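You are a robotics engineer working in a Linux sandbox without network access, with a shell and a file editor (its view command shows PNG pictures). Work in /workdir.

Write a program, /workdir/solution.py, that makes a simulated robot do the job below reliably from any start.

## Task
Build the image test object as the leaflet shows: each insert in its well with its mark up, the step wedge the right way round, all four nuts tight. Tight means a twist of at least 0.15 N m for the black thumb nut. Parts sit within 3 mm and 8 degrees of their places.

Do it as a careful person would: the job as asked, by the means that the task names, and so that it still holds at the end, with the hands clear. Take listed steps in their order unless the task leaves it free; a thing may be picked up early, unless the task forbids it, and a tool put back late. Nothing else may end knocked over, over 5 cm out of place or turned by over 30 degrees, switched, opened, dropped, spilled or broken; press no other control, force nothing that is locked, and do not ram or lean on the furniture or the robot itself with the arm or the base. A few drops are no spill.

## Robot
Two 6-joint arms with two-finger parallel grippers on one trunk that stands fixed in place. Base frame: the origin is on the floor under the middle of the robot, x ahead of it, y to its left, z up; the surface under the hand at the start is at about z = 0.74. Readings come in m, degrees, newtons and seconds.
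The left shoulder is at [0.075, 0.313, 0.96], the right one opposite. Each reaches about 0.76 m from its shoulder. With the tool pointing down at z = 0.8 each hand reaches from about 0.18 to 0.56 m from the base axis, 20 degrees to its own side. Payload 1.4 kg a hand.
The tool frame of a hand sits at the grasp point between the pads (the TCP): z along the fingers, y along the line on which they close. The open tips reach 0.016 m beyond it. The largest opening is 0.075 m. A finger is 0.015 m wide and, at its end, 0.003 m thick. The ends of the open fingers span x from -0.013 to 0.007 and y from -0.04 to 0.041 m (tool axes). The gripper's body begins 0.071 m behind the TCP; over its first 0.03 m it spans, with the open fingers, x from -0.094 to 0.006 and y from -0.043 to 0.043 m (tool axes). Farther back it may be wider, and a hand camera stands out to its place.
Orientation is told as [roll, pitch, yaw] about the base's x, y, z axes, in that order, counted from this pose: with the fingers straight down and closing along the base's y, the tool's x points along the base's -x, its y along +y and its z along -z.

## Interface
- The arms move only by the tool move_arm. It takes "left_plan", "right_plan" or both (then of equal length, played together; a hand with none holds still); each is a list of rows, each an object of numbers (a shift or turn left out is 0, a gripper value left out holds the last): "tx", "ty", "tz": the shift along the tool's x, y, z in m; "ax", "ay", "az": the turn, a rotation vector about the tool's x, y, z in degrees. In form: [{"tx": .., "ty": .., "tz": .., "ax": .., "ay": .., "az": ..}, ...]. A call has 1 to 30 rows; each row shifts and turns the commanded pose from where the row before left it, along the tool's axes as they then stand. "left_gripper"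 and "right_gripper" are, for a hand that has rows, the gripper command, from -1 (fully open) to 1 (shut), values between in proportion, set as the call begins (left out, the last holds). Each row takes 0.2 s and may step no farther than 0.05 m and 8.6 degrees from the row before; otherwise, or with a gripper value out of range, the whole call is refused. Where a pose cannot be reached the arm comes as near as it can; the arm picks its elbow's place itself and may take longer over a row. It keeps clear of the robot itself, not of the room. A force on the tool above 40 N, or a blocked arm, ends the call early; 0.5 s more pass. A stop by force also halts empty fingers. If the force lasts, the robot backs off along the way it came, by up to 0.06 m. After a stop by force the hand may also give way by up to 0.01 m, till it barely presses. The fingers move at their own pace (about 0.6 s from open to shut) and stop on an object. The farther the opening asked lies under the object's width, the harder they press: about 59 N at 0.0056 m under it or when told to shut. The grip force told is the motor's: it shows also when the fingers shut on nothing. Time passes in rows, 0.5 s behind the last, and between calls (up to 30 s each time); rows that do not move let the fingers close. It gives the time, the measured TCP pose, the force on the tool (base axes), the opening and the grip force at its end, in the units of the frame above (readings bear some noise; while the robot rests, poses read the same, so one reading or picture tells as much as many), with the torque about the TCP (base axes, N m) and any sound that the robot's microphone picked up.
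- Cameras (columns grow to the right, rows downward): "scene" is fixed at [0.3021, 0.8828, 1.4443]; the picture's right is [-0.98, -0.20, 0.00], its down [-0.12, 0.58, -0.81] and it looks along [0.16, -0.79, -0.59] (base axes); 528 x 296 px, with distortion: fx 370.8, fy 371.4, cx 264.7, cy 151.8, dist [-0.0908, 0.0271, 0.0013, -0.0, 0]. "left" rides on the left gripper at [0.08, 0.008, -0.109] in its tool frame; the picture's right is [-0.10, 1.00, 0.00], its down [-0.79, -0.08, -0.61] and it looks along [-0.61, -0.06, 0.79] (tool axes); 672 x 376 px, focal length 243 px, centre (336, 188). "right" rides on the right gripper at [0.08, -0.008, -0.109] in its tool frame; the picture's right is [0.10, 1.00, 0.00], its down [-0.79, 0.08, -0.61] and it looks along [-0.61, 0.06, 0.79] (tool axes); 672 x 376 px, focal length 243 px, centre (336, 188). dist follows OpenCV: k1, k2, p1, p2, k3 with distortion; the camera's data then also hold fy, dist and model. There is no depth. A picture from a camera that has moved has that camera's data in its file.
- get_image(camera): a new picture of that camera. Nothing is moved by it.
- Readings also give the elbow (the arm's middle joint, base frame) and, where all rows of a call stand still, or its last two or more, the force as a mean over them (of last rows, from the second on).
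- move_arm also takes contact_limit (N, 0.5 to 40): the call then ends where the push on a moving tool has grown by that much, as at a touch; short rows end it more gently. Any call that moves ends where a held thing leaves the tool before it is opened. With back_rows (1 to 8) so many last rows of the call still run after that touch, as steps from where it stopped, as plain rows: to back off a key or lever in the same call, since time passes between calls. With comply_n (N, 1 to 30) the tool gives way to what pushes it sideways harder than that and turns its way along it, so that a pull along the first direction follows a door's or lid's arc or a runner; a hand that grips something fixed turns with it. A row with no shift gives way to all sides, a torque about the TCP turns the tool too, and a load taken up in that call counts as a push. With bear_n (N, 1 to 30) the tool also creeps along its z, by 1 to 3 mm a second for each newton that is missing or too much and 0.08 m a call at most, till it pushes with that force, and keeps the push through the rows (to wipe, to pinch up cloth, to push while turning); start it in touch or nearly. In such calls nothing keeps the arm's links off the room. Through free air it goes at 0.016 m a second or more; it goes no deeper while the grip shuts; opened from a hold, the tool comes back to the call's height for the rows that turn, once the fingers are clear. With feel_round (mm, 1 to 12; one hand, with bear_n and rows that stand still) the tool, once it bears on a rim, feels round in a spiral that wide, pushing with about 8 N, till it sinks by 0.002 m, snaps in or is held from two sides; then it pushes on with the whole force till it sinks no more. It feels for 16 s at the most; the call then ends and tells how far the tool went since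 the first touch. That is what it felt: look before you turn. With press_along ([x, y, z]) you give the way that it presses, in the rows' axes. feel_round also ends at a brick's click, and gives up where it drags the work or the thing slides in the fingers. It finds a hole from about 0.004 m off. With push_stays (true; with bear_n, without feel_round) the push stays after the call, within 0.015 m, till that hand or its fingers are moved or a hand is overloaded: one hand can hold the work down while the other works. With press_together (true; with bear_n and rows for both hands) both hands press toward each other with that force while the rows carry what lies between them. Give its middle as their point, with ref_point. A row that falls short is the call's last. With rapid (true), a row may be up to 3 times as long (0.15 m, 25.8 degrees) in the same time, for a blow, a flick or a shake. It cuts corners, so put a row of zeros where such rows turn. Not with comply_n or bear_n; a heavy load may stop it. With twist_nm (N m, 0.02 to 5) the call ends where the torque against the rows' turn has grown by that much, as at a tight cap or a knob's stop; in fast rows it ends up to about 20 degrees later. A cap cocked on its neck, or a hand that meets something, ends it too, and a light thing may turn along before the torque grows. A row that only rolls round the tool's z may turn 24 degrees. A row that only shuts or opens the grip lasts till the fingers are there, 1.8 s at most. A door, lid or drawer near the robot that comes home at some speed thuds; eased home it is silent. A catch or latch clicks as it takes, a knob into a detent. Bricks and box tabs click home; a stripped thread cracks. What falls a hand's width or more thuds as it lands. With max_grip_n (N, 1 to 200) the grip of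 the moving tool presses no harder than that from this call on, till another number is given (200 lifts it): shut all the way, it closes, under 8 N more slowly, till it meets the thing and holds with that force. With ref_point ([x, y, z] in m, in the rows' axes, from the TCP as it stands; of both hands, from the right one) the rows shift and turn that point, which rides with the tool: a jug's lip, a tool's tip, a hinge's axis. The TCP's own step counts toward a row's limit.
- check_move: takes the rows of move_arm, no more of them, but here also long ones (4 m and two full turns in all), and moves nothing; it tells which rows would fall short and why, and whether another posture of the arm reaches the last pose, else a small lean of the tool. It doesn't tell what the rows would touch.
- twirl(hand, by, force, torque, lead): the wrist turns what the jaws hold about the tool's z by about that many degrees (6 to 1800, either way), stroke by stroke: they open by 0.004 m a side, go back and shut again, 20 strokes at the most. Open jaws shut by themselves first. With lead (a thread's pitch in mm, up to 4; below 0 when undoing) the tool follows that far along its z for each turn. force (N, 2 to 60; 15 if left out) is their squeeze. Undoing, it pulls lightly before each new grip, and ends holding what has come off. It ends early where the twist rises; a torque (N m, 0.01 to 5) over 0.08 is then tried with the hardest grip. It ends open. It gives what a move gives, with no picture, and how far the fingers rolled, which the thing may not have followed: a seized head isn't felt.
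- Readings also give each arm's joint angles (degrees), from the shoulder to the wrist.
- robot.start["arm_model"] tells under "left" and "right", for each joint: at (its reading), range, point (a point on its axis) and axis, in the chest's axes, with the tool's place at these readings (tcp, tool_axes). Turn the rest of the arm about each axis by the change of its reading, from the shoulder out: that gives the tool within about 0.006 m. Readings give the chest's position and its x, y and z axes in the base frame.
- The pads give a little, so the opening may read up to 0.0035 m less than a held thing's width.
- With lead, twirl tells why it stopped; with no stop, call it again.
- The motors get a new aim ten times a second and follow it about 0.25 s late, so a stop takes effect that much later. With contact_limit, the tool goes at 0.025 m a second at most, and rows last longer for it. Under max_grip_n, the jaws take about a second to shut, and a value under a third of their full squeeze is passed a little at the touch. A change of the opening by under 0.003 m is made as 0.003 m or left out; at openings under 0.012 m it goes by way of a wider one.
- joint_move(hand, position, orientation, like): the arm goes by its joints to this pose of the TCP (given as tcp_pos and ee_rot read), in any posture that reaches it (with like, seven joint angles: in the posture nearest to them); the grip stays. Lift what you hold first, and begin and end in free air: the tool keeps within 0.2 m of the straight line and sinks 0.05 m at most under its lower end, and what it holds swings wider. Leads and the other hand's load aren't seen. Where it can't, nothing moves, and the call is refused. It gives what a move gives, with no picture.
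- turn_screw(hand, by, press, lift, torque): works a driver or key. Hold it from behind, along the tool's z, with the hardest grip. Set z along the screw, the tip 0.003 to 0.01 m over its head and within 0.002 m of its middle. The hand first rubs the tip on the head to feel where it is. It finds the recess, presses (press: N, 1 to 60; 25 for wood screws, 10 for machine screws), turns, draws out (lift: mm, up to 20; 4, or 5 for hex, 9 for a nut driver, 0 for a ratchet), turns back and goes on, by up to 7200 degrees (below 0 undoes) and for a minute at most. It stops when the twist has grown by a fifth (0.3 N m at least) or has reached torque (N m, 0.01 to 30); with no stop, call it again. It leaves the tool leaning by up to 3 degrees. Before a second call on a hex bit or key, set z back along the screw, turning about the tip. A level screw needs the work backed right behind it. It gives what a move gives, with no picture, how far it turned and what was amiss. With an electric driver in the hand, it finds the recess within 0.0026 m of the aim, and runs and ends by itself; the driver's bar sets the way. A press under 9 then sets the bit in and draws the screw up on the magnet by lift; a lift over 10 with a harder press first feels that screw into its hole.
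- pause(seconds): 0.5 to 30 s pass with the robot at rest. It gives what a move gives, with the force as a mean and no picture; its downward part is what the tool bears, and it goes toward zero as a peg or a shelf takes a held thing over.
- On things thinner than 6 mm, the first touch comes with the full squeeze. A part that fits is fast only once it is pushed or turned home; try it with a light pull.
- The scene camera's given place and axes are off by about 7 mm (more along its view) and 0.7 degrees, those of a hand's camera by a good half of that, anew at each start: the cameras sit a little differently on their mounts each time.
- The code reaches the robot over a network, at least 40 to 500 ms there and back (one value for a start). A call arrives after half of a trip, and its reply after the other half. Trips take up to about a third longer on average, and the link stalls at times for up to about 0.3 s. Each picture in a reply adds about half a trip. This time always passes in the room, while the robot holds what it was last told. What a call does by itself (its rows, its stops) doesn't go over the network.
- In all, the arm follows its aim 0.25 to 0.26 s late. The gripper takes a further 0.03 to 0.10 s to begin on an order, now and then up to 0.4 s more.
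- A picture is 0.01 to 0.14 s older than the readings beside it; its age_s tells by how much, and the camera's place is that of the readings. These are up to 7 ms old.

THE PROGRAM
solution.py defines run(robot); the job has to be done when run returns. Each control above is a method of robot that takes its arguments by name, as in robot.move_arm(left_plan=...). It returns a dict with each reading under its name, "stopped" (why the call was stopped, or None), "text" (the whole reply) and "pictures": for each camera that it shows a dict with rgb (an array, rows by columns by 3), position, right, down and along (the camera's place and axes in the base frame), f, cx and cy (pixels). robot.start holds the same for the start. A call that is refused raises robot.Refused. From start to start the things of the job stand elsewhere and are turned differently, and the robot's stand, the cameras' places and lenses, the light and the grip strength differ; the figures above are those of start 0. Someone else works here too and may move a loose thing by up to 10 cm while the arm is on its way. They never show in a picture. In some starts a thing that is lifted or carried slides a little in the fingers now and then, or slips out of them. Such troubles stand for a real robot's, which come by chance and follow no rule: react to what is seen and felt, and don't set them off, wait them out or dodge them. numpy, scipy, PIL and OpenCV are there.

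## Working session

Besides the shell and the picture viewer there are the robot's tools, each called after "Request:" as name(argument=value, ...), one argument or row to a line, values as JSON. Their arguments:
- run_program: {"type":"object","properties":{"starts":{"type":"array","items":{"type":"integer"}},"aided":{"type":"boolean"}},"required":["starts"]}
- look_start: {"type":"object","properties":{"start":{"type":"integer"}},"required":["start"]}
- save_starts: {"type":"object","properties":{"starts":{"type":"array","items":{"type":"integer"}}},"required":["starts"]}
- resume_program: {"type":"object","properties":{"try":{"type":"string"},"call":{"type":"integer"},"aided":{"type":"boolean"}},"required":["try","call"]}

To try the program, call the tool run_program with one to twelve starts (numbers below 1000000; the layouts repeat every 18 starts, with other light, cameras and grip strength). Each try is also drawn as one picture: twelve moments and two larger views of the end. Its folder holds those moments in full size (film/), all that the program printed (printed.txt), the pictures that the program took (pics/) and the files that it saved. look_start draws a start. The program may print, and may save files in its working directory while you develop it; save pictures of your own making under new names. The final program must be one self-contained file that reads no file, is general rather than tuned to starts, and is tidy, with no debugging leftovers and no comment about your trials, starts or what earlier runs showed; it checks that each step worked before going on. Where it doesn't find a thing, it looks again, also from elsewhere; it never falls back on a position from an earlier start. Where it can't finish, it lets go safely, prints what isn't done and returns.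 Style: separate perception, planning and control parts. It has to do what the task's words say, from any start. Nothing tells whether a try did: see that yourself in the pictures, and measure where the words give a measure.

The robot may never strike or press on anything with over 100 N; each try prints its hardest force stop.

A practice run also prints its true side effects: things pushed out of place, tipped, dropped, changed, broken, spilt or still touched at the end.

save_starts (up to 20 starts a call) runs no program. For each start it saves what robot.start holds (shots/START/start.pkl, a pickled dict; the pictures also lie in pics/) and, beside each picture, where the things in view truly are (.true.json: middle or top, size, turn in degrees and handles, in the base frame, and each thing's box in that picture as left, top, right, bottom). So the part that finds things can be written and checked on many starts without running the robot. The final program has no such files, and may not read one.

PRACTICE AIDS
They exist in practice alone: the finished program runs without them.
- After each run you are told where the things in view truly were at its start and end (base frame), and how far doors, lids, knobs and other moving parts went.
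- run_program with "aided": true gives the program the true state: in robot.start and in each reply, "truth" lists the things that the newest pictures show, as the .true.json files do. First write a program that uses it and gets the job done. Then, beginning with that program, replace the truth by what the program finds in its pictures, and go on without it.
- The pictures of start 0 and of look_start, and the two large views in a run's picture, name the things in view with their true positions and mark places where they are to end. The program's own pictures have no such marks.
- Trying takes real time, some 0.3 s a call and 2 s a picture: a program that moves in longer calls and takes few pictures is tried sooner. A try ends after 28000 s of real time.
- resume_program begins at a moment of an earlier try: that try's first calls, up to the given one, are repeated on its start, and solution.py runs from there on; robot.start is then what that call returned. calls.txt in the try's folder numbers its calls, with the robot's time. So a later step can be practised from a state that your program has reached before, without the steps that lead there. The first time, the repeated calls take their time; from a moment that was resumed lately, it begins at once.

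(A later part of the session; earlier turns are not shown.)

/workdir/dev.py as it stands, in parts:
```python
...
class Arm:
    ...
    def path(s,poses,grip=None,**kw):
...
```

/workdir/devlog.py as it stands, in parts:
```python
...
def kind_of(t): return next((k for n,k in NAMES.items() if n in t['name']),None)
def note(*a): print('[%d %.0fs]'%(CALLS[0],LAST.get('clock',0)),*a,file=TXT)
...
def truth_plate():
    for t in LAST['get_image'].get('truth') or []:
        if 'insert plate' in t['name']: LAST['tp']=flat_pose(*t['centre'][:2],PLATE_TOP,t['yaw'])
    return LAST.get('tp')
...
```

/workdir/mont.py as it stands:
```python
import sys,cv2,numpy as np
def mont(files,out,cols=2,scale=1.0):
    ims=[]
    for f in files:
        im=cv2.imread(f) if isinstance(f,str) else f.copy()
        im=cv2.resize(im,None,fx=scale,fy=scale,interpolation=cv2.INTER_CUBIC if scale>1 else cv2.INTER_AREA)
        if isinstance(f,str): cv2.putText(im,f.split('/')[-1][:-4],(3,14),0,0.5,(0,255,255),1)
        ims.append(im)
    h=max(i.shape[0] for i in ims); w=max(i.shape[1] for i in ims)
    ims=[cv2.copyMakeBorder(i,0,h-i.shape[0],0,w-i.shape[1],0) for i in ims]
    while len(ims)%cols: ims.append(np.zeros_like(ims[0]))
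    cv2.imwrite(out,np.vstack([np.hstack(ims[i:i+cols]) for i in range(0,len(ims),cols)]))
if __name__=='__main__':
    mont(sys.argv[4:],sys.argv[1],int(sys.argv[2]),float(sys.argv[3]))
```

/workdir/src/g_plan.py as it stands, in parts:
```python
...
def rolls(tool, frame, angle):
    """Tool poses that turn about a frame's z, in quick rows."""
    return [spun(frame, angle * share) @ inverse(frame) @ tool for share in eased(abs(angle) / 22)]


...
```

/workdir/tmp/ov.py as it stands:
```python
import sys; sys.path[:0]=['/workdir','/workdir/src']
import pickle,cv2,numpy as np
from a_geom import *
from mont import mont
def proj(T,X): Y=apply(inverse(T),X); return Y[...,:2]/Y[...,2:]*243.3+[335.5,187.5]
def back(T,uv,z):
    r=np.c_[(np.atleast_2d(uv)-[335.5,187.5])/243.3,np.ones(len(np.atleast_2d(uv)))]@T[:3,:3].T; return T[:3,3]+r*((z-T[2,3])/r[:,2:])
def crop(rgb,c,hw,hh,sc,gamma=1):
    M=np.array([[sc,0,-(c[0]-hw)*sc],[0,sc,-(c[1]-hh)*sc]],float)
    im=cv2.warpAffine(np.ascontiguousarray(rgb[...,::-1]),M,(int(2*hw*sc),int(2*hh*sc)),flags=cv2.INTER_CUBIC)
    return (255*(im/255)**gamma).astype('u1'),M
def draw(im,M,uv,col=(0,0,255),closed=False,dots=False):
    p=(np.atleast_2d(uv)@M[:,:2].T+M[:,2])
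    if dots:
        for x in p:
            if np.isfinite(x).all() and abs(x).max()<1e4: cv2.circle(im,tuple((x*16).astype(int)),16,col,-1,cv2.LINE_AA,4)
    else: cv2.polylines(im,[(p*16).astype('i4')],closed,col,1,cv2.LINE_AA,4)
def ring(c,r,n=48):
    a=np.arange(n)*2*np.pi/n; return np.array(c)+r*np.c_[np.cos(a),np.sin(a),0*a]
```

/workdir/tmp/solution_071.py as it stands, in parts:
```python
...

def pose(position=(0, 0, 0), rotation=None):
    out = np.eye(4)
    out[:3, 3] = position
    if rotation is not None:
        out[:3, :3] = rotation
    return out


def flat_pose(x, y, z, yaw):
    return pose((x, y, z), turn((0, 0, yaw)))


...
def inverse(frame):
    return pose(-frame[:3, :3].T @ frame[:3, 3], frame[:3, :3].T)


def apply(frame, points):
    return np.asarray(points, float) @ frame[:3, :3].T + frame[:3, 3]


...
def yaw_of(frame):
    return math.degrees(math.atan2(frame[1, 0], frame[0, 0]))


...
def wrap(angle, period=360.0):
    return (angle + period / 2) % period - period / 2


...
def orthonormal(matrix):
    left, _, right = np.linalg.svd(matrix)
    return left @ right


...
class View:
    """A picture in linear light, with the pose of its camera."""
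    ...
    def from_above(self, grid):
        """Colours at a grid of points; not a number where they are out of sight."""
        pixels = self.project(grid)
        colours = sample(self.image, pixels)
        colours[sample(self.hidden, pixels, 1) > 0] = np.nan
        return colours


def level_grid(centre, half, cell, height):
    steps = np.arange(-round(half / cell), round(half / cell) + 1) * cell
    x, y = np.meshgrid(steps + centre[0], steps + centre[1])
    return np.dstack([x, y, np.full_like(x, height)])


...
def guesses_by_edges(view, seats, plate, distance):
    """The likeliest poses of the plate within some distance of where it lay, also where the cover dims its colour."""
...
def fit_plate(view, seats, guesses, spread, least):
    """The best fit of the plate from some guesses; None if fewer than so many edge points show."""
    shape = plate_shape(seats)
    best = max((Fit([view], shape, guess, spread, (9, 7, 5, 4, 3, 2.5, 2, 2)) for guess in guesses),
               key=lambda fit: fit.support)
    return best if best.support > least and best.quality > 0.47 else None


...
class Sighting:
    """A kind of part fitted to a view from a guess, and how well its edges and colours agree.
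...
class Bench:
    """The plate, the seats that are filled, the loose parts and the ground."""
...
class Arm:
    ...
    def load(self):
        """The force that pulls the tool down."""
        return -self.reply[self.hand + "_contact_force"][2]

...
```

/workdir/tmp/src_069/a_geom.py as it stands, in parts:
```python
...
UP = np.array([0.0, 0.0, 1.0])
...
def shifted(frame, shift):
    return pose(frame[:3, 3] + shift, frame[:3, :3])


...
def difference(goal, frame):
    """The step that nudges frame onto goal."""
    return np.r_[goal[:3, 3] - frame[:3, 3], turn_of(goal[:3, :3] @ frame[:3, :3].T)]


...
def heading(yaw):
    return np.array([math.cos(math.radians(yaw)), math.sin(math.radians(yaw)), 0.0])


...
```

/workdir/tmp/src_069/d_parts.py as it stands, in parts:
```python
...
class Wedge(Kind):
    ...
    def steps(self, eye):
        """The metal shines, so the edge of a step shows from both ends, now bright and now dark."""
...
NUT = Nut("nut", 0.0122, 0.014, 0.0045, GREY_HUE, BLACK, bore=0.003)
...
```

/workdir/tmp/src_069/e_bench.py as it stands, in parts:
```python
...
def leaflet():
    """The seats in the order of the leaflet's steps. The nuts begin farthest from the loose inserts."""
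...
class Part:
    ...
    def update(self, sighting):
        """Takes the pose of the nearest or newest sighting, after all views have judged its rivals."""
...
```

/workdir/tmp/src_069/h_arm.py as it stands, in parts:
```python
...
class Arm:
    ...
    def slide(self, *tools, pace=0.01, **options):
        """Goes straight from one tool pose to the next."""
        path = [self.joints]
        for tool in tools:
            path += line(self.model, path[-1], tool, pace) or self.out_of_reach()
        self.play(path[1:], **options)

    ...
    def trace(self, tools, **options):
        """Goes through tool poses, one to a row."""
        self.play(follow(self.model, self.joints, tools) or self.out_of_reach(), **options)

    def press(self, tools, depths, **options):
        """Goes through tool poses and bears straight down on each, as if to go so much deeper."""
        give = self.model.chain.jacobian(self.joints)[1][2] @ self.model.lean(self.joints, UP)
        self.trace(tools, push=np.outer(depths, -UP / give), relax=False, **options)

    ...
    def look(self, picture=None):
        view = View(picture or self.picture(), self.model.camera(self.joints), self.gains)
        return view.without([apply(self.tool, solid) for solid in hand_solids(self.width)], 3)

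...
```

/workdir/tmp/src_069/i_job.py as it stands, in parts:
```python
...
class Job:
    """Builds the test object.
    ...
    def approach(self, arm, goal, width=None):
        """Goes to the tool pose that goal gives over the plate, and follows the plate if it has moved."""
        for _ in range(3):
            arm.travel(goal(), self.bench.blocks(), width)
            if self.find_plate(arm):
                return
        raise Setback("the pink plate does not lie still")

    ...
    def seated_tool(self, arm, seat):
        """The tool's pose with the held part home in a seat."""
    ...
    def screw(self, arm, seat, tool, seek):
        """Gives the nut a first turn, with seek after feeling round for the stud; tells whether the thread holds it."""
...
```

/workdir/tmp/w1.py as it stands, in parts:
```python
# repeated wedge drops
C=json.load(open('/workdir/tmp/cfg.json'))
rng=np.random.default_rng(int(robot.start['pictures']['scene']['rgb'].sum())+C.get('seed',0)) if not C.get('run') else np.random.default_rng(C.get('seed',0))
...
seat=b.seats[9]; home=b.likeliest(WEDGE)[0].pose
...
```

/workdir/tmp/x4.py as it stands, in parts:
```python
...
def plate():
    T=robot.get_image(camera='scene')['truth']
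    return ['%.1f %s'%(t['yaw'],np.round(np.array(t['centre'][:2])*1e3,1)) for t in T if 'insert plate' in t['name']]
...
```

```bash
cd /workdir && cat > tmp/z2.py <<'E'
import sys,glob,json; sys.path[:0]=['/workdir','/workdir/tmp']
import importlib.util,numpy as np,cv2
sp=importlib.util.spec_from_file_location('S','/workdir/tmp/solution_071.py'); S=importlib.util.module_from_spec(sp); sp.loader.exec_module(S)
from mont import mont
run,x,y,yaw,first=sys.argv[1],*map(float,sys.argv[2:6])
b=S.Bench(); P=S.flat_pose(x,y,S.PLATE_TOP,yaw); ims=[]
for f in sorted(glob.glob('runs/%s/pics/*.json'%run),key=lambda f:int(f.split('/')[-1].split('_')[0])):
    n=int(f.split('/')[-1].split('_')[0])
    if n<first or 'scene' in f: continue
    p=json.load(open(f)); p['rgb']=cv2.imread(f[:-4]+'png')[...,::-1]
    v=S.View(p,S.pose(p['position'],S.orthonormal(np.array([p['right'],p['down'],p['along']]).T)))
    seats=b.seats[:10]
    fit=S.fit_plate(v,seats,[P]+S.guesses_by_edges(v,seats,P,0.045)[:3],[0.02]*3+[5]*3,80)
    if not fit: print(n,'-'); continue
    fit=S.fit_plate(v,seats,[fit.pose],[0.02]*3+[5]*3,80) or fit
    b.plate=fit.pose; out=[]
    for s in b.seats[:6]:
        g=S.Sighting(v,s.kind,b.plate@s.frame,[.0005,.0005,.001,.5,.5,1],above=s.sunk-s.kind.height/2)
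        out.append('%4.0f'%S.wrap(S.yaw_of(S.inverse(b.plate@s.frame)@g.pose),s.kind.symmetry) if g.quality>.55 else '   .')
    print(n,f.split('_')[-1][0],'%.2f'%fit.quality,*out)
    G=S.apply(b.plate,S.level_grid((-.01,0),.075,.0005,.018))
    im=(np.clip(np.nan_to_num(v.from_above(G)),0,1)**(1/2.2)*255).astype('u1')[::-1,:,::-1].copy(); cv2.putText(im,str(n),(3,14),0,.5,(0,255,255)); ims.append(im)
mont(ims[-20:],'tmp/m_%s.png'%run,5,1)
E
(timeout 100 python3 tmp/z2.py 071_start615067 0.346 -0.002 -81 150 > tmp/o1.txt 2>&1 &  timeout 100 python3 tmp/z2.py 071_start627111 0.35 -0.001 -79 150 > tmp/o2.txt 2>&1; wait); paste tmp/o1.txt tmp/o2.txt | expand -t 45
```

```text
151 -                                        152 -
156 -                                        154 -
163 -                                        159 -
165 -                                        166 -
170 l 0.50   -0    1    .    0    .    .     168 -
177 l 0.54   -1  -27  -35    4   -2    2     173 l 0.49   -1   -4   -7    2    .    .
180 -                                        180 l 0.55   -1   67   36    0    .   -1
184 l 0.50    .    4   -3    0   -2    4     183 -
193 l 0.56    3    5   -3   -0   -1    2     188 l 0.49   -0   -1    1   -0   -1    .
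195 -                                        195 l 0.51    1   -2   -0    0   -1    .
201 -                                        197 -
207 -                                        203 l 0.47   -0    .    .    0   -0   -1
210 -                                        209 l 0.47    0   -1    .    .   -1   -0
215 l 0.60    0    3    .    1   -3    2     211 -
223 l 0.65   -0    4   -6    1   12    2     216 l 0.56   -1   -4    .    1   -2    0
226 -                                        223 l 0.60   -1   -5   -5    0   -1   -1
231 l 0.59   -0    6   -2    1   -1    2     227 -
238 l 0.68   -0    5   -1    0   -1    2     229 -
240 -                                        238 l 0.66   -1   65    .    0    .    .
245 -                                        240 -
252 -                                        245 l 0.66    0   -0    1    0   -1   -0
255 -                                        252 l 0.67   -0   -2    1   -0   -1   -0
259 l 0.79    .    .    .    .    .    .     255 -
266 l 0.71    .    .    .    .   -2    .     259 l 0.48   -1    .    .   -1    .    .
269 -                                        266 l 0.52   -1    .   12    .    .   -0
273 l 0.71   -0    4   -3    0   -2    1     269 -
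280 l 0.71    0    4   -4    1   -1    2     273 l 0.66    .    .    .    .    0    .
282 -                                        280 l 0.60    .    .    .    .   -0    .
287 l 0.82    .    .   -2    .   -3    .     283 -
294 l 0.78    .    .   -2    .   -2    .     287 l 0.65   -1   -3   -0    0   -1   -0
298 r 0.75   -1    4   -3    0   -2    2     294 l 0.62   -1   -1   -0    1    0   -1
300 r 0.77   -2    5   -3    0   -2    2     296 -
302 -                                        301 l 0.75    .    .    1    .   -0    .
304 r 0.75   -0    4   -1   -0   -1    2     308 l 0.72    .    .    2    .   -1    .
306 r 0.69    1    6   -3    0   -1    2     312 r 0.73    0   -0   -1    0   -1   -3
309 -                                        314 r 0.67   -1   -0    1   -0   -1   -0
314 r 0.68    .    .   -2    .   -1    2     316 r 0.84   -0   -4   -0    1    1    0
320 r 0.60   -0   63   -2    .   -2    2     318 r 0.77   -1   -0    1    0   -1   -1
322 -                                        320 r 0.68    3   -2    2    0   -1    0
326 -                                        323 -
338 r 0.51    .    .   -1    .   -3  -18     328 r 0.61    .   20    1   -1   -1    0
375 r 0.52   11    .    .    2    .  -14     335 r 0.57    .    9    1   -0   -1    0
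378 r 0.83    1    0   -3    1   -2  -13     337 -
387 r 0.66    .    .    .    .    .    .     342 -
391 r 0.82   -1   -1    .    1   -2  -13     349 -
403 r 0.79   -1   -2    .    2   -2  -13     358 -
439 r 0.64   -1   -6    .    0   -2    .     366 -
442 r 0.56    .    .    .    .    .  -13     379 r 0.78   -3    8   -1   -4    2    .
453 -                                        384 -
464 -                                        395 r 0.49    .    .   -0    .    1   -5
468 l 0.78   -0  -67    .    1    .  -13     431 r 0.51   -2   13    .   -6    .    .
480 l 0.62    1  -85    .    4    .  -17     434 r 0.81   -4    8   -0   -4    3   -5
516 l 0.60    1    .    .    4    .    .     444 -
519 l 0.65    1   -2   -3    3    .  -16     448 r 0.78   -3    6    .   -4    3   -5
529 -                                        459 r 0.77   -4    6    .   -4    3   -4
542 l 0.61   -1    1   -7    2    .  -17     495 r 0.67   -4    3   -0   -4    3    .
546 l 0.62    3   62   -2    4    .  -17     498 r 0.48    .    .    .    .    .   -5
556 l 0.65   12   59   -2   -1    .  -15     508 -
598 l 0.65   11   58   -2   -0    .  -15     519 l 0.65    0   10  -90   -3    .   -4
601 -                                        523 l 0.71   -2    .    .   -4    .   -4
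611 -                                        535 l 0.82   -2    .    .   -4    .   -4
615 r 0.68    .    .   -4    .   -2  -15     570 l 0.72   -1    .    .   -4    .    .
621 r 0.67    .    .   -1    0   -2  -15     573 l 0.62   -1    7   -2   -5    2   -4
                                             584 -
                                             595 l 0.48    .    5   -7    .    .   -4
                                             599 l 0.58   -3    .    .   -5    .   -4
                                             611 l 0.58   -2   29    3   -2    .   -3
                                             649 l 0.50   -2    .    3   -2    .    .
                                             652 l 0.49   11   10    .   -2    .    .
                                             662 -
                                             666 r 0.64    .    .    3    .    6   -4
                                             673 r 0.68    .    .    3    .    6   -4
```

```bash
cd /workdir && cat build.py; cat tmp/cfg.json; cat dev.py; sed -n 1,90p devlog.py; sed -n 62,66p src/g_plan.py
```

```text
"""build.py final|dev: writes solution.py"""
import sys,glob,re,shutil
if sys.argv[1]=='dev': shutil.copy('/workdir/tmp/dev_solution.py','/workdir/solution.py'); sys.exit()
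parts=[re.sub(r'^from \w_\w+ import \*\n','',open(f).read(),flags=re.M).strip('\n') for f in sorted(glob.glob('/workdir/src/?_*.py'))]
open('/workdir/solution.py','w').write(open('/workdir/src/head.txt').read()+'\n\n\n'.join(parts)+'\n')
{"script":"w1","n":7,"tries":6,"seed":2,"first":1,"rim":1}
import numpy as np, pickle, time
from kin import *
np.set_printoptions(precision=4,suppress=True,linewidth=160)
class Arm:
    def __init__(s,robot,hand):
        s.r=robot; s.h=hand; s.last=robot.start; s.sync()
    def pose(s,d=None):
        d=d or s.last
        return np.array(d[s.h+'_tcp_pos']),rpy(*d[s.h+'_ee_rot'])
    def sync(s): s.p,s.R=s.pose()
    def rows(s,p,R,step=0.04,turn=8,n=None):
        rv=Rot.from_matrix(s.R.T@R).as_rotvec()
        n=n or max(1,int(np.ceil(max(np.linalg.norm(p-s.p)/step,np.degrees(np.linalg.norm(rv))/turn))))
        out=[];Rc=s.R
        for i in range(n):
            t=Rc.T@(p-s.p)/n; a=np.degrees(rv)/n
            out.append(dict(tx=t[0],ty=t[1],tz=t[2],ax=a[0],ay=a[1],az=a[2])); Rc=Rc@rot(rv/n)
        return [{k:float(v) for k,v in r.items()} for r in out]
    def go(s,p,R=None,grip=None,step=0.04,turn=8,n=None,still=0,**kw):
        p=np.array(p,float); R=s.R if R is None else R
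        rows=s.rows(p,R,step,turn,n)+[{}]*still
        while rows:
            k={s.h+'_plan':rows[:30]}; rows=rows[30:]
            if grip is not None: k[s.h+'_gripper']=grip
            s.last=s.r.move_arm(**k,**kw)
        s.p,s.R=p,R
        return s.last
    def show(s,tag=''):
        p,R=s.pose(); d=s.last
        print(tag,'t',d['clock'],'cmd',s.p,'err mm',(p-s.p)*1e3,'rot',np.degrees(Rot.from_matrix(R@s.R.T).as_rotvec()).round(2),'F',d[s.h+'_contact_force'],'T',d[s.h+'_wrist_torque'],'w',d[s.h+'_grip_width'],d[s.h+'_gripper_force'],d['stopped'])
    def q(s): return np.array(s.last[s.h+'_joint angles'])[[0,1,3,4,5,6]]
    def path(s,poses,grip=None,**kw):
        rows=[]
        for p,R in poses:
            rows+=s.rows(p,R); s.p,s.R=p,R
        while rows:
            k={s.h+'_plan':rows[:30]}; rows=rows[30:]
            if grip is not None: k[s.h+'_gripper']=grip
            s.last=s.r.move_arm(**k,**kw)
            if 'out of reach' in s.last['text'] or s.last['stopped']:
                print('SHORT',[l for l in s.last['text'].split('\n') if 'reach' in l],s.last['stopped']); s.sync(); break
        return s.last
    def goq(s,q,**kw):
        C=Chain(s.r.start,s.h); q0,_=C.ik(s.p,s.R,s.q()); q=np.array(q,float)
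        n=int(np.abs(q-q0).max()/4)+1
        return s.path([C.fk(q0+(q-q0)*(i+1)/n) for i in range(n)],**kw)
"""Development-only logging and checkpoints."""
import pickle, time, sys, os, cv2, numpy as np
from i_job import *
import i_job
np.set_printoptions(precision=1,suppress=True,linewidth=200)
LOG=[]; MOVES=[]; CALLS=[0]; LAST={}; MM=np.array([1e3]*3+[1]*3); TXT=open('dev.txt','a',buffering=1)
NAMES={'fibre':BLUE,'speck':YELLOW,'mass':GREEN,'spacer':SPACER,'nut':NUT,'plug':PLUG,'wedge':WEDGE,'cover':COVER}
def kind_of(t): return next((k for n,k in NAMES.items() if n in t['name']),None)
def note(*a): print('[%d %.0fs]'%(CALLS[0],LAST.get('clock',0)),*a,file=TXT)
class Spy:
    def __init__(s,r): s.r=r; s.start=r.start; s.Refused=r.Refused
    def __getattr__(s,n):
        f=getattr(s.r,n)
        def g(**k):
            CALLS[0]+=1; d=f(**k); LAST[n]=d
            if 'clock' in d: LAST['clock']=d['clock']
            if n!='get_image': MOVES.append(dict(call=CALLS[0],n=n,tag=tag(4,5),k={a:(len(b) if 'plan' in a else b) for a,b in k.items()},d={a:b for a,b in d.items() if a not in('pictures','truth')}))
            if d.get('stopped'): note('STOPPED',d['stopped'])
            if 'heard' in d.get('text','').lower() or 'sound' in d.get('text','').lower(): note('SOUND',[l for l in d['text'].splitlines() if 'heard' in l.lower() or 'sound' in l.lower()])
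            return d
        return g
def tag(skip,n=2):
    f=sys._getframe(1); out=[]
    while f:
        if f.f_code.co_filename.endswith(('i_job.py','h_arm.py')): out.append(f.f_code.co_name)
        f=f.f_back
    return '<'.join(out[:n])
def wrap_method(cls,name,after,before=None):
    old=getattr(cls,name)
    def new(s,*a,**k):
        b=before(s,*a,**k) if before else None
        r=old(s,*a,**k); after(s,r,b,*a,**k); return r
    setattr(cls,name,new)
def after_look(s,v,b,*a):
    d=LAST['get_image']; v.index=len(LOG)
    LOG.append(dict(tag=tag(1),h=s.hand,q=s.joints,w=s.width,png=cv2.imencode('.png',d['pictures'][s.hand]['rgb'])[1],f=v.focal,cam=v.camera,tool=s.tool,gains=s.gains,errors=s.model.errors,truth=d.get('truth'),call=CALLS[0],clock=LAST.get('clock'),held=s.held and s.held.kind.name,grip=s.grip,plate=JOB[0].bench.plate,filled=[JOB[0].bench.seats.index(x) for x in JOB[0].bench.filled]))
wrap_method(Arm,'look',after_look)
JOB=[None]
def truth_plate():
    for t in LAST['get_image'].get('truth') or []:
        if 'insert plate' in t['name']: LAST['tp']=flat_pose(*t['centre'][:2],PLATE_TOP,t['yaw'])
    return LAST.get('tp')
def after_track(s,f,b,v,*a):
    tp=truth_plate(); LOG[-1]['fit']=f and f.pose
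    note(' plate',tag(1),f and 'n%d q%.2f'%(f.support,f.quality),f and b is not None and 'd'+str(difference(f.pose,b)*MM),f and tp is not None and 'err'+str(difference(f.pose,tp)*MM) or '')
wrap_method(Bench,'track_plate',after_track,lambda s,*a:s.plate)
def after_confirm(s,ok,b,v,p):
    T=[t for t in LAST['get_image'].get('truth') or [] if kind_of(t) is p.kind]
    note(' confirm',p.kind.name,ok,'d',difference(p.pose,b)*MM,'err',min([(p.pose[:3,3]-t['centre'])*1e3 for t in T],key=np.linalg.norm,default=None))
wrap_method(Bench,'confirm',after_confirm,lambda s,v,p:p.pose)
BS=[None]
import h_arm,e_bench
def bs(*a,**k): BS[0]=best_sighting(*a,**k); return BS[0]
h_arm.best_sighting=bs; e_bench.best_sighting=bs
def sg(): return 'q%.2f c%.2f s%.2f'%(BS[0].quality,BS[0].colour,BS[0].share)
class Sg(Sighting):
    def __init__(s,*a,**k):
        Sighting.__init__(s,*a,**k)
        if BS[0] is None or s.score>BS[0].score: BS[0]=s
h_arm.Sighting=Sg
def before_held(s,v): BS[0]=None; return s.grip
def after_held(s,r,b,v): LOG[-1]['grip2']=s.grip; note(' held',sg(),'d',difference(s.grip,b)*MM)
wrap_method(Arm,'find_held',after_held,before_held)
def after_height(s,h,b,v,seat):
    y='' if h is None or not seat.kind.symmetry else 'yaw %.1f'%wrap(yaw_of(h),seat.kind.symmetry); h=None if h is None else h[2,3]
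    tp=truth_plate(); e=''
    T=[t for t in LAST['get_image'].get('truth') or [] if kind_of(t) is seat.kind]
    if T and tp is not None:
        e=min([difference(inverse(tp)@flat_pose(*t['centre'],t['yaw']),seat.frame)*MM for t in T],key=lambda d:np.linalg.norm(d[:3])); e[5]=wrap(e[5],seat.kind.symmetry or 1e-3); e=e[[0,1,2,5]]
    note(' height',h and '%.1f'%(h*1e3),y,sg(),'true',e)
wrap_method(Bench,'lodging',after_height)
def after_play(s,r,b,path,*a,**k):
    t=tag(1,3); FR.append(dict(t=t,h=s.hand,path=np.array([b[1]]+path),lags=b[0],q=s.joints,k=k,load=s.held and s.held.kind.weight))
    if 'look_at' in t or 'park' in t: return
    if ('screw' in t or 'press<put' in t) and s.held and s.held.kind is NUT and os.path.exists('/workdir/tmp/drift'): drift(s)
    note('  move',t,len(path),'miss',difference(s.tool,s.model.tool(path[-1]))*MM,'w%.1f'%(s.width*1e3),'z%.1f'%(s.tool[2,3]*1e3))
FR=[]
def drift(arm):
    arm.look(); tp=truth_plate(); T=LAST['get_image'].get('truth') or []; ch=['  .']*6
    for t in T:
        for i,s in enumerate(leaflet()[:6]):
            if kind_of(t) is s.kind and np.linalg.norm(apply(inverse(tp),t['centre'])-s.frame[:3,3])<.005: ch[i]='%3d'%round(wrap(t['yaw']-yaw_of(tp),s.kind.symmetry))
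    note('  drift',*ch,'plate',tp[:2,3]*1e3,round(yaw_of(tp)),'F',arm.reply[arm.hand+'_contact_force'])
wrap_method(Arm,'play',after_play,lambda s,*a,**k:(s.lags.copy(),s.joints))
wrap_method(Arm,'close',lambda s,r,b,*a:note('  close w%.1f'%(s.width*1e3),s.reply[s.hand+'_gripper_force']))
def contact(s,arm,seat,tool,*a): note('  CONTACT',seat.kind.name,'%.1f'%((arm.tool[2,3]-tool(seat.depth)[2,3])*1e3),'off',(arm.tool-tool())[:2,3]*1e3)
wrap_method(Job,'sink',lambda s,r,b,arm,seat,tool:note('  SUNK',r,(arm.tool-tool())[:3,3]*1e3),contact)
wrap_method(Job,'search',lambda s,r,b,k,n:note('searched',k.name,[(p.pose[:3,3]*100,round(lean_of(p.pose)),round(p.evidence,1)) for p in s.bench.likeliest(k)]))
i_job.print=lambda *a:note('PRINT',*a)
wrap_method(Job,'pull_tight',lambda s,r,b,arm,f:note('TIGHT strokes',sum('twist_nm' in m['k'] for m in MOVES)))
def rolls(tool, frame, angle):
    """Tool poses that turn about a frame's z, in quick rows."""
    return [spun(frame, angle * share) @ inverse(frame) @ tool for share in eased(abs(angle) / 22)]


33:Run 032 (23,24 unaided, single file): both built; 23 marks drifted 12deg; 24 side effect: patient top pushed.
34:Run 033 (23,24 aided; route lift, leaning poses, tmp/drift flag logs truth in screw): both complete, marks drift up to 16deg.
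```

```bash
cd /workdir && grep -l drift runs/*/dev.txt | tr '\n' ' '; ls tmp/drift; for r in 033_start23 033_start24; do grep -A1 "drift" runs/$r/dev.txt | grep -v "^--" | paste - - | sed 's/  */ /g' | cut -c1-175; done | head -44; cat tmp/dev_solution.py; sed -n 90,140p devlog.py
```

```text
runs/033_start23/dev.txt runs/033_start24/dev.txt runs/034_start23/dev.txt runs/035_start23/dev.txt [305 606s] drift -1 -1 0 0 0 0 plate [330. 6.] 100 F [-0.2, 0.8, 5.2]	[305 606s] move trace<press<put 8 miss [ 0.7 2.7 0.5 0.3 -0.4 0.1] w23.2 z810.2
[307 610s] drift 3 3 1 2 4 16 plate [332. 5.] 99 F [-0.5, -2.7, 3.1]	[307 610s] move trace<press<screw 20 miss [-0.7 -0.5 -1.4 -0.1 0.1 0.1] w22.9 z808.9
[309 614s] drift 3 3 1 2 4 16 plate [332. 5.] 99 F [2.1, -0.5, 2.1]	[309 614s] move trace<press<screw 12 miss [-0.9 -0.3 -1.1 0.1 0.4 0.8] w23.2 z809.1
[311 616s] drift 3 4 1 2 4 16 plate [332. 5.] 99 F [-1.6, 0.5, -4.9]	[311 616s] move slide<screw<put 4 miss [ -0.5 -0.4 -11.2 -0.2 0.2 0. ] w23.2 z809.9
[313 617s] drift 3 4 1 2 4 16 plate [332. 5.] 99 F [-1.8, 0.2, -0.8]	[313 617s] move slide<screw<put 2 miss [ 0.5 0.2 -0. -0.1 -0.1 0.1] w23.2 z809.1
[372 744s] drift 3 3 1 1 3 15 plate [333. 6.] 100 F [-1.1, -1.1, 6.2]	[372 744s] move trace<press<put 8 miss [-1.8 0.4 -0.3 -0.2 -0. 0.1] w21.7 z811.1
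[374 749s] drift 3 3 1 1 3 15 plate [333. 6.] 100 F [-1.2, -3.2, 3.6]	[374 749s] move trace<press<screw 20 miss [-1.5 0.2 0.1 -0.1 -0.2 0.1] w21.7 z811.2
[376 751s] drift 3 3 1 1 3 15 plate [333. 6.] 100 F [0.8, 1.0, 2.5]	[376 751s] move trace<press<screw 9 miss [-3.1 2.5 0.2 0.2 0.3 0.9] w21.7 z811.3
[378 753s] drift 4 4 2 2 3 16 plate [333. 6.] 100 F [1.2, 1.2, -5.5]	[378 753s] move slide<screw<put 4 miss [ -1.2 -1.3 -10.1 -0.3 0.5 0. ] w21.7 z813.2
[380 755s] drift 4 4 2 2 3 16 plate [332. 6.] 100 F [-0.7, -1.1, 0.9]	[380 755s] move slide<screw<put 2 miss [-1.5 -1.2 0.3 -0.5 0.3 0.1] w21.7 z811.6
[448 892s] drift 3 3 2 3 3 15 plate [333. 6.] 100 F [0.7, -0.7, 6.1]	[448 892s] move trace<press<put 8 miss [-1.6 0.3 -1.5 0.1 0.3 0. ] w21.7 z810.3
[450 897s] drift 3 3 2 3 3 15 plate [333. 6.] 100 F [-1.3, -1.2, 3.8]	[450 897s] move trace<press<screw 20 miss [-1.4 0.2 0. -0.1 0.4 0.1] w21.7 z810.3
[452 900s] drift 3 3 2 3 3 15 plate [333. 6.] 100 F [2.7, 2.0, 2.7]	[452 900s] move trace<press<screw 12 miss [-2. 0.6 -0.2 0.1 0.3 0.5] w21.7 z810.1
[454 902s] drift 3 3 2 3 3 15 plate [332. 5.] 100 F [0.3, 1.2, -4.6]	[454 902s] move slide<screw<put 4 miss [-1.3 -0.9 -9.2 -0.4 0.2 -0.2] w21.7 z812.9
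[456 904s] drift 3 3 2 3 3 15 plate [332. 5.] 100 F [0.6, -0.7, -0.1]	[456 904s] move slide<screw<put 2 miss [-0.5 -1.2 0.1 -0.4 0.1 0. ] w21.7 z810.2
[525 1059s] drift 3 5 3 3 2 16 plate [332. 7.] 100 F [0.9, -1.1, 8.0]	[525 1059s] move trace<press<put 8 miss [ 0.6 0.2 1.1 -0.2 -0. -0. ] w22.3 z810.3
[527 1064s] drift 3 5 3 3 2 16 plate [332. 7.] 100 F [3.1, -0.9, 1.6]	[527 1064s] move trace<press<screw 20 miss [ 1.2 1.5 1.1 0.3 -0.5 -0.2] w22.3 z811.5
[529 1067s] drift 3 5 3 3 2 16 plate [332. 7.] 100 F [3.0, -3.5, 1.3]	[529 1067s] move trace<press<screw 12 miss [-1.5 0.8 1.3 0.1 0.3 0.1] w22.0 z811.6
[531 1069s] drift 3 5 3 3 2 16 plate [332. 7.] 100 F [-3.1, 2.6, -0.3]	[531 1069s] move slide<screw<put 4 miss [-1.1 0.9 -0.6 0.2 -0.2 -0.2] w22.0 z823.0
[537 1083s] drift 3 5 3 3 2 16 plate [332. 7.] 100 F [-1.4, 0.9, 8.3]	[537 1083s] move trace<press<put 8 miss [-0.3 -0. 4. 0.1 0. -0.5] w22.0 z810.3
[539 1088s] drift 3 5 3 3 2 16 plate [332. 7.] 100 F [0.6, 0.4, 1.1]	[539 1088s] move trace<press<screw 20 miss [-0.2 2.5 1. 0.3 -0.1 -0. ] w22.0 z811.3
[541 1091s] drift 3 5 3 3 2 16 plate [332. 7.] 100 F [2.7, -3.2, 1.4]	[541 1091s] move trace<press<screw 12 miss [-0.7 -0.1 1.6 -0.2 0.5 -0.1] w22.0 z811.9
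[543 1093s] drift 3 5 3 3 2 16 plate [332. 7.] 100 F [-0.4, 0.1, 0.5]	[543 1093s] move slide<screw<put 4 miss [-0.8 1.1 -0.7 0.2 -0.1 -0.2] w22.0 z823.2
[549 1107s] drift 3 5 3 3 2 16 plate [332. 7.] 100 F [-1.9, 0.7, 8.6]	[549 1107s] move trace<press<put 8 miss [-0.9 1.1 2.8 0. 0.5 0.1] w22.0 z810.0
[551 1112s] drift 3 5 3 3 2 16 plate [332. 7.] 100 F [1.9, -0.2, 1.1]	[551 1112s] move trace<press<screw 20 miss [0.1 3.2 1.3 0.4 0. 0.1] w22.0 z811.3
[553 1115s] drift 3 4 2 3 2 16 plate [333. 6.] 100 F [3.9, -3.8, 1.4]	[553 1115s] move trace<press<screw 12 miss [ 3.4 -0.4 0.2 -0.4 -0.2 0.3] w21.7 z810.3
[555 1117s] drift 3 4 3 3 2 16 plate [331. 7.] 101 F [0.3, -1.2, -5.4]	[555 1117s] move slide<screw<put 4 miss [ -3.4 2.5 -10.1 0.3 0.9 0. ] w21.7 z812.2
[557 1118s] drift 3 4 3 3 2 16 plate [331. 7.] 101 F [0.6, -0.6, 1.5]	[557 1118s] move slide<screw<put 2 miss [-3.1 2.5 0.2 0.3 0.8 0. ] w21.7 z810.5
[305 692s] drift 0 -1 -3 0 -2 -1 plate [338. -25.] -92 F [0.7, 1.3, 5.8]	[305 692s] move trace<press<put 8 miss [-1.3 3.2 0.7 0.5 -0.2 0.1] w23.0 z811.8
[307 698s] drift 0 8 -7 1 -4 3 plate [337. -24.] -92 F [-0.3, -0.1, 2.1]	[307 698s] move trace<press<screw 20 miss [-1.1 0.7 -0.4 -0.3 0.2 -0.1] w23.0 z811.3
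[309 701s] drift 0 8 -7 1 -4 3 plate [337. -24.] -92 F [3.9, 4.5, 1.6]	[309 701s] move trace<press<screw 10 miss [-2.4 1.9 -0.5 0.1 0. 0.4] w23.0 z811.2
[311 704s] drift 0 8 -7 1 -3 3 plate [337. -25.] -92 F [0.4, 3.0, -3.3]	[311 704s] move slide<screw<put 4 miss [ -0.8 -1.6 -11.1 -0.5 0.2 -0. ] w23.0 z812.1
[313 706s] drift 0 8 -7 1 -3 3 plate [337. -25.] -92 F [1.1, 0.9, 1.1]	[313 706s] move slide<screw<put 2 miss [-0.8 -1. -0.2 -0.3 0.1 0.1] w23.0 z811.0
[378 860s] drift 0 11 -8 4 -4 3 plate [337. -24.] -92 F [-1.4, -0.7, 5.4]	[378 860s] move trace<press<put 8 miss [ 0.7 -1. 1.2 -0.1 -0.2 -0.3] w22.1 z806.6
[380 865s] drift 0 11 -8 4 -4 3 plate [337. -24.] -92 F [-0.8, -1.8, 3.4]	[380 865s] move trace<press<screw 20 miss [-0.4 0.3 -0.2 -0.1 0.1 0.2] w21.8 z806.4
[382 869s] drift 0 11 -8 4 -4 3 plate [337. -24.] -92 F [3.6, 1.7, 2.3]	[382 869s] move trace<press<screw 12 miss [-1.1 2.4 -0.1 0.1 0. 0.6] w21.6 z806.5
[384 872s] drift 0 11 -8 4 -4 3 plate [336. -25.] -93 F [1.8, 1.3, -5.6]	[384 872s] move slide<screw<put 4 miss [ -2.9 -1.7 -10. -0.2 0.6 -0. ] w21.6 z808.5
[386 874s] drift 0 11 -8 4 -4 3 plate [336. -25.] -93 F [1.2, 0.0, 1.0]	[386 874s] move slide<screw<put 2 miss [-2.5 -1.2 0.4 -0.3 0.5 0.2] w21.6 z806.9
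[455 1046s] drift 0 11 -8 3 -4 3 plate [337. -24.] -92 F [0.4, 1.1, 7.9]	[455 1046s] move trace<press<put 8 miss [-1.2 0.3 1.3 0.4 -0.1 -0.2] w22.6 z810.1
[457 1051s] drift 0 11 -8 3 -4 3 plate [337. -24.] -92 F [-0.2, -0.3, 1.5]	[457 1051s] move trace<press<screw 20 miss [ 0.1 1.5 0.4 0.2 0.2 -0.1] w22.2 z810.5
[459 1055s] drift 0 11 -8 3 -4 3 plate [337. -24.] -92 F [3.0, -3.3, 0.8]	[459 1055s] move trace<press<screw 12 miss [-0.3 -0.3 -0. -0.1 0.1 0.1] w21.4 z810.1
[461 1058s] drift 1 12 -8 4 -4 3 plate [336. -23.] -92 F [0.0, -0.4, -4.2]	[461 1058s] move slide<screw<put 4 miss [ -2.8 1.5 -11.6 0.4 0.7 -0.1] w21.4 z810.4
[463 1060s] drift 1 12 -8 4 -4 3 plate [336. -23.] -92 F [0.5, -0.2, 0.9]	[463 1060s] move slide<screw<put 2 miss [-2.2 0.8 -0.1 0.3 0.5 0.1] w21.3 z809.9
[551 1275s] drift 0 11 -8 4 -4 3 plate [336. -24.] -92 F [-1.2, 0.4, 9.3]	[551 1275s] move trace<press<put 8 miss [-0.6 1.5 0.6 0.3 0.2 -0.4] w22.9 z809.9
import sys, glob, json, traceback; sys.path[:0]=['/workdir','/workdir/src']
import devlog
from devlog import *
def run(robot):
    C=json.load(open('/workdir/tmp/cfg.json')); robot=Spy(robot); first=0
    if C.get('run'):
        first=C['ck']; job=restore(glob.glob('/workdir/runs/%s*/ck%02d.pkl'%(C['run'],first))[0],robot)
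        r_=robot.pause(seconds=0.5)
        for a in job.arms.values(): a.read(r_)
    else: job=Job(robot)
    JOB[0]=job
    if 'drops' in C: chaos_plan(robot,C)
    try:
        if C.get('script'): exec(open('/workdir/tmp/'+C['script']+'.py').read(),dict(globals(),job=job,robot=robot)); return
        for k,step in list(enumerate(job.steps()))[first:C.get('stop',99)]:
            chaos_step(job,k); step(); checkpoint(job,k+1)
        if C.get('probe'): probe(job)
    except Exception as e:
        note(traceback.format_exc()); print('FAILED',repr(e))
    finally:
        if not C.get('stop') and not C.get('script'): job.withdraw(); final(job)
        save(start=robot.start)
wrap_method(Job,'pull_tight',lambda s,r,b,arm,f:note('TIGHT strokes',sum('twist_nm' in m['k'] for m in MOVES)))
wrap_method(Job,'screw',lambda s,r,b,*a:note('THREADED',r),contact)
wrap_method(Job,'tour',lambda s,r,b,arm:note('tour',arm.hand,len(r),'misfit %.2f'%arm.model.misfit,arm.model.errors/arm.model.SPREADS))
def cg(*a):
    c=(choose_grasp if len(a)==5 else choose_righting)(*a); note('grasp',round(lean_of(a[2].pose)),a[2].kind.name,a[2].pose[:3,3]*100,c and ('RL'[c[0].side>0],round(180-lean_of(c[1])),c[2] is not None and c[2][:2,3]*100)); return c
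i_job.choose_grasp=cg; i_job.choose_righting=cg
class P(pickle.Pickler):
    def persistent_id(s,o):
        if isinstance(o,Kind) and o in KINDS: return 'K%d'%KINDS.index(o)
        if isinstance(o,Spy): return 'R'
class U(pickle.Unpickler):
    def persistent_load(s,i): return s.robot if i=='R' else KINDS[int(i[1:])]
def checkpoint(job,k):
    keep={p:p.views for p in job.bench.parts}
    for p in keep: p.views=[]
    with open('ck%02d.pkl'%k,'wb') as f: P(f).dump((job,CALLS[0]))
    for p in keep: p.views=keep[p]
    note('CHECKPOINT',k,'call',CALLS[0],'cpu %.0f'%time.process_time())
def restore(path,robot):
    u=U(open(path,'rb')); u.robot=robot; job,CALLS[0]=u.load(); b=job.bench; n=[b.seats.index(x) for x in b.filled]; b.seats=leaflet(); b.filled=[b.seats[i] for i in n]; job.done=list(b.filled)
    for a in job.arms.values():
        a.adrift=True; m=a.model
        if not hasattr(m,'known'): m.known=[(s,levelled(m.camera(t[-1][0])@t[-1][1],PLATE_TOP)) for t in m.tours for s in t]
    g=b.ground
    if not hasattr(g,'green'): d=g.__dict__; g.green,g.grey,g.seen=d.pop('bare')*1,d.pop('tray')*1,g.seen*1
    job.berth=getattr(job,'berth',b.plate if n else None)
    for p in b.parts: p.doubts=getattr(p,'doubts',0); p.seat=None
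    if max([p.evidence for p in b.parts],default=0)>20:
        for p in b.parts: p.evidence/=50
        for k in KINDS:
            for p in [p for p in b.parts if p.kind is k and p not in b.likeliest(k)]: p.doubt()
    return job
C_OLD=[0]
def save(**k):
    pickle.dump(dict(log=[],moves=MOVES,fr=FR,**k),open('log.pkl','wb'))
    for i in range(0,len(LOG),60): pickle.dump(LOG[i:i+60],open('views%02d.pkl'%(i//60),'wb'))

def final(job):
    """true errors of all seats, from the newest truth of each"""
    out=[]
    for cam in ('scene',): LAST['get_image']=job.active.robot.get_image(camera=cam)
    note('DONE',len(job.done))
def probe(job):
    for seat in job.bench.seats[15:19]:
        frame,blocks=job.bench.plate@seat.frame,job.bench.blocks()
        arm=job.use(job.arms[min(job.arms,key=lambda m:stroke(m,frame,blocks)[0])])
        with job.at_nut(arm,seat,.5) as (_,frame,_):
            arm.close(200); t0=arm.tool; out=[]
            for a in (1,2,3,4,5,6,8,10,13,16):
                arm.trace([rolls(t0,frame,a)[-1]]*2,relax=False); out.append('%.1f:%.2f'%(difference(arm.tool,t0)[5],-arm.reply[arm.hand+'_wrist_torque'][2]))
            note('PROBE',*out)ls: cannot access 'tmp/drift': No such file or directory
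```

```bash
cd /workdir && for r in 034_start23 035_start23; do grep -A1 "drift" runs/$r/dev.txt | grep -v "^--" | paste - - | sed 's/  */ /g' | cut -c1-165 | head -12; echo; done; ls -d runs/*/dev.txt | cut -d/ -f2 | cut -d_ -f1 | uniq -c | tr '\n' ' '; grep -l THREADED runs/0[4-7]*/dev.txt | cut -d/ -f2 | tr '\n' ' '; cat dl.py; timeout 100 python3 tmp/z2.py 071_start609045 0.328 -0.007 -82 280 | grep -v " -$"
```

```text
[306 606s] drift 0 0 1 -2 0 10 plate [330. 7.] 100 F [-0.5, -0.2, 4.9]	[306 606s] move trace<press<put 8 miss [ 0.3 -1.2 -0.6 -0.1 0.1 0. ] w22.3 z808.3

[306 606s] drift -1 -1 0 0 0 0 plate [330. 6.] 100 F [-2.9, -1.6, 5.7]	[306 606s] move trace<press<put 8 miss [-0.8 -0. -0.4 0.2 0.4 -0.2] w22.9 z807.6
[308 609s] drift -1 -1 . 0 0 0 plate [330. 6.] 100 F [3.7, 2.3, 3.4]	[308 609s] move trace<press<screw 12 miss [-1.2 1.1 -0. 0.3 0.2 0.6] w22.9 z807.5
[310 612s] drift -1 -1 . 0 -1 0 plate [330. 6.] 100 F [-1.9, -0.4, -4.6]	[310 612s] move slide<screw<put 4 miss [-1.6 0.1 -9.9 -0.2 0.5 0.1] w22.9 z809.6
[312 613s] drift -1 -1 . 0 -1 0 plate [330. 6.] 100 F [-0.8, -0.6, 1.4]	[312 613s] move slide<screw<put 2 miss [-0.6 0. 0.7 -0.1 0.3 0. ] w22.9 z808.2
[371 741s] drift -1 -1 0 0 0 . plate [331. 8.] 101 F [-0.6, -4.6, 5.0]	[371 741s] move trace<press<put 8 miss [-0.7 0.4 0.8 -0.2 -0.1 -0. ] w22.6 z810.9
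[373 744s] drift -1 -1 . 0 0 1 plate [331. 8.] 101 F [2.3, 3.3, 3.2]	[373 744s] move trace<press<screw 9 miss [-0.6 -0.3 -0.1 -0.2 -0.3 0.1] w22.6 z810.8
[375 746s] drift 0 0 . 0 0 1 plate [331. 7.] 101 F [0.0, 0.2, -4.1]	[375 746s] move slide<screw<put 4 miss [ -0.6 -1.2 -11.2 -0.2 0.3 -0. ] w22.6 z811.6
[377 747s] drift 0 0 . 0 0 1 plate [331. 7.] 101 F [1.8, 1.2, 2.3]	[377 747s] move slide<screw<put 2 miss [-0.1 -0.4 0.5 -0. 0.1 -0. ] w22.6 z811.3
[444 883s] drift 0 -1 0 0 -1 2 plate [331. 8.] 101 F [0.4, -0.5, 7.5]	[444 883s] move trace<press<put 8 miss [-2.1 1. -0.9 -0. 0.3 0.4] w21.4 z811.8
[446 886s] drift 0 -1 0 0 -1 2 plate [331. 8.] 101 F [3.4, 0.1, 5.4]	[446 886s] move trace<press<screw 12 miss [-1.5 0.3 -0.5 -0.1 -0.1 0.1] w21.4 z811.3
[448 888s] drift 0 -1 0 0 -1 2 plate [330. 7.] 101 F [0.4, 1.0, -6.3]	[448 888s] move slide<screw<put 4 miss [-1.2 -0.8 -8.5 -0.3 0.4 -0.1] w21.4 z814.8
[450 890s] drift 0 -1 0 0 -1 2 plate [330. 7.] 101 F [0.5, -0.3, 2.6]	[450 890s] move slide<screw<put 2 miss [-0.5 -0.5 0.2 -0.3 0.1 -0. ] w21.4 z811.6

      1 018       1 019       1 020       1 021       1 022       1 023       1 024       1 025       1 026       1 027       1 028       1 029       4 030       2 031       2 033       1 034       1 035       6 036       6 037       6 038       6 039       6 040       1 041       1 042       1 043       1 045      12 046       3 047       8 048       1 050       1 051       1 053       1 055       8 056       1 057       1 058       6 059       4 060       4 062       4 063       4 064       1 065       1 066       4 067       1 068       8 070 040_start15 040_start6 040_start7 045_start11 046_start11098 046_start13116 046_start14125 046_start15134 046_start16143 046_start17152 046_start18161 046_start271828 046_start31415 046_start777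 046_start8071 046_start999999 047_start14125 047_start15134 047_start17152 067_start11 067_start16 067_start2 067_start7 """dev: load logs"""
import sys,pickle,glob,time; sys.path[:0]=['/workdir','/workdir/src','/workdir/tmp']
from ov import crop,draw,ring,mont
import importlib,os
for f in sorted(os.listdir('/workdir/src')):
    if f.endswith('.py'): globals().update({k:v for k,v in vars(importlib.import_module(f[:-3])).items() if not k.startswith('__')})
np.set_printoptions(precision=2,suppress=True,linewidth=200)
MM=np.array([1e3]*3+[1]*3)
def load(run):
    D=pickle.load(open(sorted(glob.glob('/workdir/runs/%s*/log.pkl'%run))[0] if not run.endswith('pkl') else run,'rb'))
    for f in sorted(glob.glob('/workdir/runs/%s*/views*.pkl'%run)):
        if os.path.dirname(f)==os.path.dirname(sorted(glob.glob('/workdir/runs/%s*/log.pkl'%run))[0]): D['log']+=pickle.load(open(f,'rb'))
    for l in D['log']: l['rgb']=cv2.imdecode(l['png'],1)
    return D
def mkview(l,m=None,margin=3):
    cam,tool=(m.camera(l['q']),m.tool(l['q'])) if m else (l['cam'],l['tool'])
    v=View(dict(rgb=l['rgb'] if 'rgb' in l else cv2.imdecode(l['png'],1),f=l['f'],cx=336,cy=188),cam,l['gains']).without([apply(tool,s) for s in hand_solids(l['w'])],margin); v.tool=tool; v.l=l
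    return v
def show(v): return (255*np.clip(v.image,0,1)**(1/2.6)).astype('u1')
NAMES={'fibre':BLUE,'speck':YELLOW,'mass':GREEN,'spacer':SPACER,'nut':NUT,'plug':PLUG,'wedge':WEDGE,'cover':COVER}
def kind_of(t): return next((k for n,k in NAMES.items() if n in t['name']),None)
280 l 0.69   -0    3   -5   -1   -2   -0
288 l 0.64    0    2   -5   -1   -2   -0
294 l 0.73    .    .   -4   -7   -2    .
302 l 0.82    .    .   -4   -7   -2    .
305 r 0.68   -0    1   -4   -1   -2   -1
307 r 0.66   -0    3   -4    0   -2   -0
309 r 0.73    4    4   -5   -1   -1    1
311 r 0.66   -0    2   -3   -1   -2   -0
314 r 0.67   -1    2   -1   -1   -2    0
320 r 0.57    0    2   -4    .    .   -0
327 r 0.62    0   23   -4    .    .   -0
382 r 0.53    .    .   -5    .   -2    .
385 r 0.68   -3   -2   -5   -1   -2   -0
399 r 0.68   -2   -6    .   -1   -2    1
411 r 0.65    0   -2    .   -3    0   -1
447 r 0.64    1    .   -4   -4    1    0
476 l 0.76    1  -80    .   -3    .    0
483 l 0.69    1    .    .   -2    .   -1
496 l 0.58   12    .    .   -6    .   -5
532 l 0.64   12    .    .   -6    .    .
535 l 0.69   11   -4   -6   -6   -1   -5
562 l 0.66   13   29   -4   -6    .   -5
572 l 0.68   14   34   -5   -6    .   -5
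617 l 0.58   12    .   -6    .   -7  -14
620 l 0.54   12   -1    0   -7    .   -4
634 r 0.61    .    .   -5    .   -1   -4
641 r 0.61    .    .   -6    .   -1   -4
```

```bash
cd /workdir && cp -r src tmp/src_071 && cp tmp/w1.py tmp/w1_rim.py && cat > tmp/wb.py <<'E'
def marks():
    tp=truth_plate(); T=LAST['get_image'].get('truth') or []; out={}
    for t in T:
        for i,s in enumerate(leaflet()[:9]):
            if kind_of(t) is s.kind and np.linalg.norm(apply(inverse(tp),t['centre'])-s.frame[:3,3])<.006: out[i]=t['yaw']-yaw_of(tp)
    return out
old_put=Job.put
def put(s,arm,seat):
    if seat.kind is NUT:
        tool=s.seated_tool(arm,seat); high=seat.depth+.009; known={}; last=None
        for trial in range(13):
            g0=arm.grip; s.approach(arm,lambda:tool(high)); m=marks()
            if last: note('TRIAL',*last,'spin',*['%3.0f'%wrap(m[i]-known[i],360) if i in m and i in known else '  .' for i in range(9)],'grip',difference(arm.grip,g0)*MM)
            known.update(m)
            if trial==12: break
            force=(30,10,5)[trial%3]
            arm.slide(tool(seat.depth+.007),tool(seat.depth+.004),free=True,max_grip_n=force)
            arm.press([tool(seat.depth+r/1000) for r in (2.5,1,-.5,-1.5,-2,-2,-2,-2)],np.array([0,0,0,1,4,7,10,11])/1000*min(1,force/8))
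            z1=(arm.tool[2,3]-tool(seat.depth)[2,3])*1e3; gf=arm.reply[arm.hand+'_gripper_force']
            down=tool(arm.tool[2,3]-tool()[2,3])
            arm.press([shifted(down,.004*math.sin(math.pi*h)*heading(1080*h)) for h in np.linspace(0,1,20)],.01*min(1,force/8))
            before=arm.tool; z2=(before[2,3]-tool(seat.depth)[2,3])*1e3
            arm.slide(shifted(before,.012*UP),pace=.006,max_grip_n=30)
            up=(arm.tool[2,3]-before[2,3])*1e3; last=('%2d'%force,arm.hand[0],'gf %.0f z %.1f %.1f up %.1f'%(gf,z1,z2,up))
            if up<4.3+arm.load:
                with contextlib.suppress(Setback): arm.trace(rolls(shifted(before,.012*UP),s.bench.plate@seat.frame,25)*2)
                up=(arm.tool[2,3]-before[2,3])*1e3; last+=('back %.1f'%up,)
                if up<4.3+arm.load:
                    arm.slide(before); arm.look(); m=marks()
                    note('TRIAL STUCK',*last,'spin',*['%3.0f'%wrap(m[i]-known[i],360) if i in m and i in known else '  .' for i in range(9)])
                    if s.screw(arm,seat,tool,False): return
                    break
    old_put(s,arm,seat)
Job.put=put
for k,step in enumerate(job.steps()[:-1]): step()
E
echo '{"script":"wb"}' > tmp/cfg.json && python3 build.py dev
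```

```text
(no output)
```

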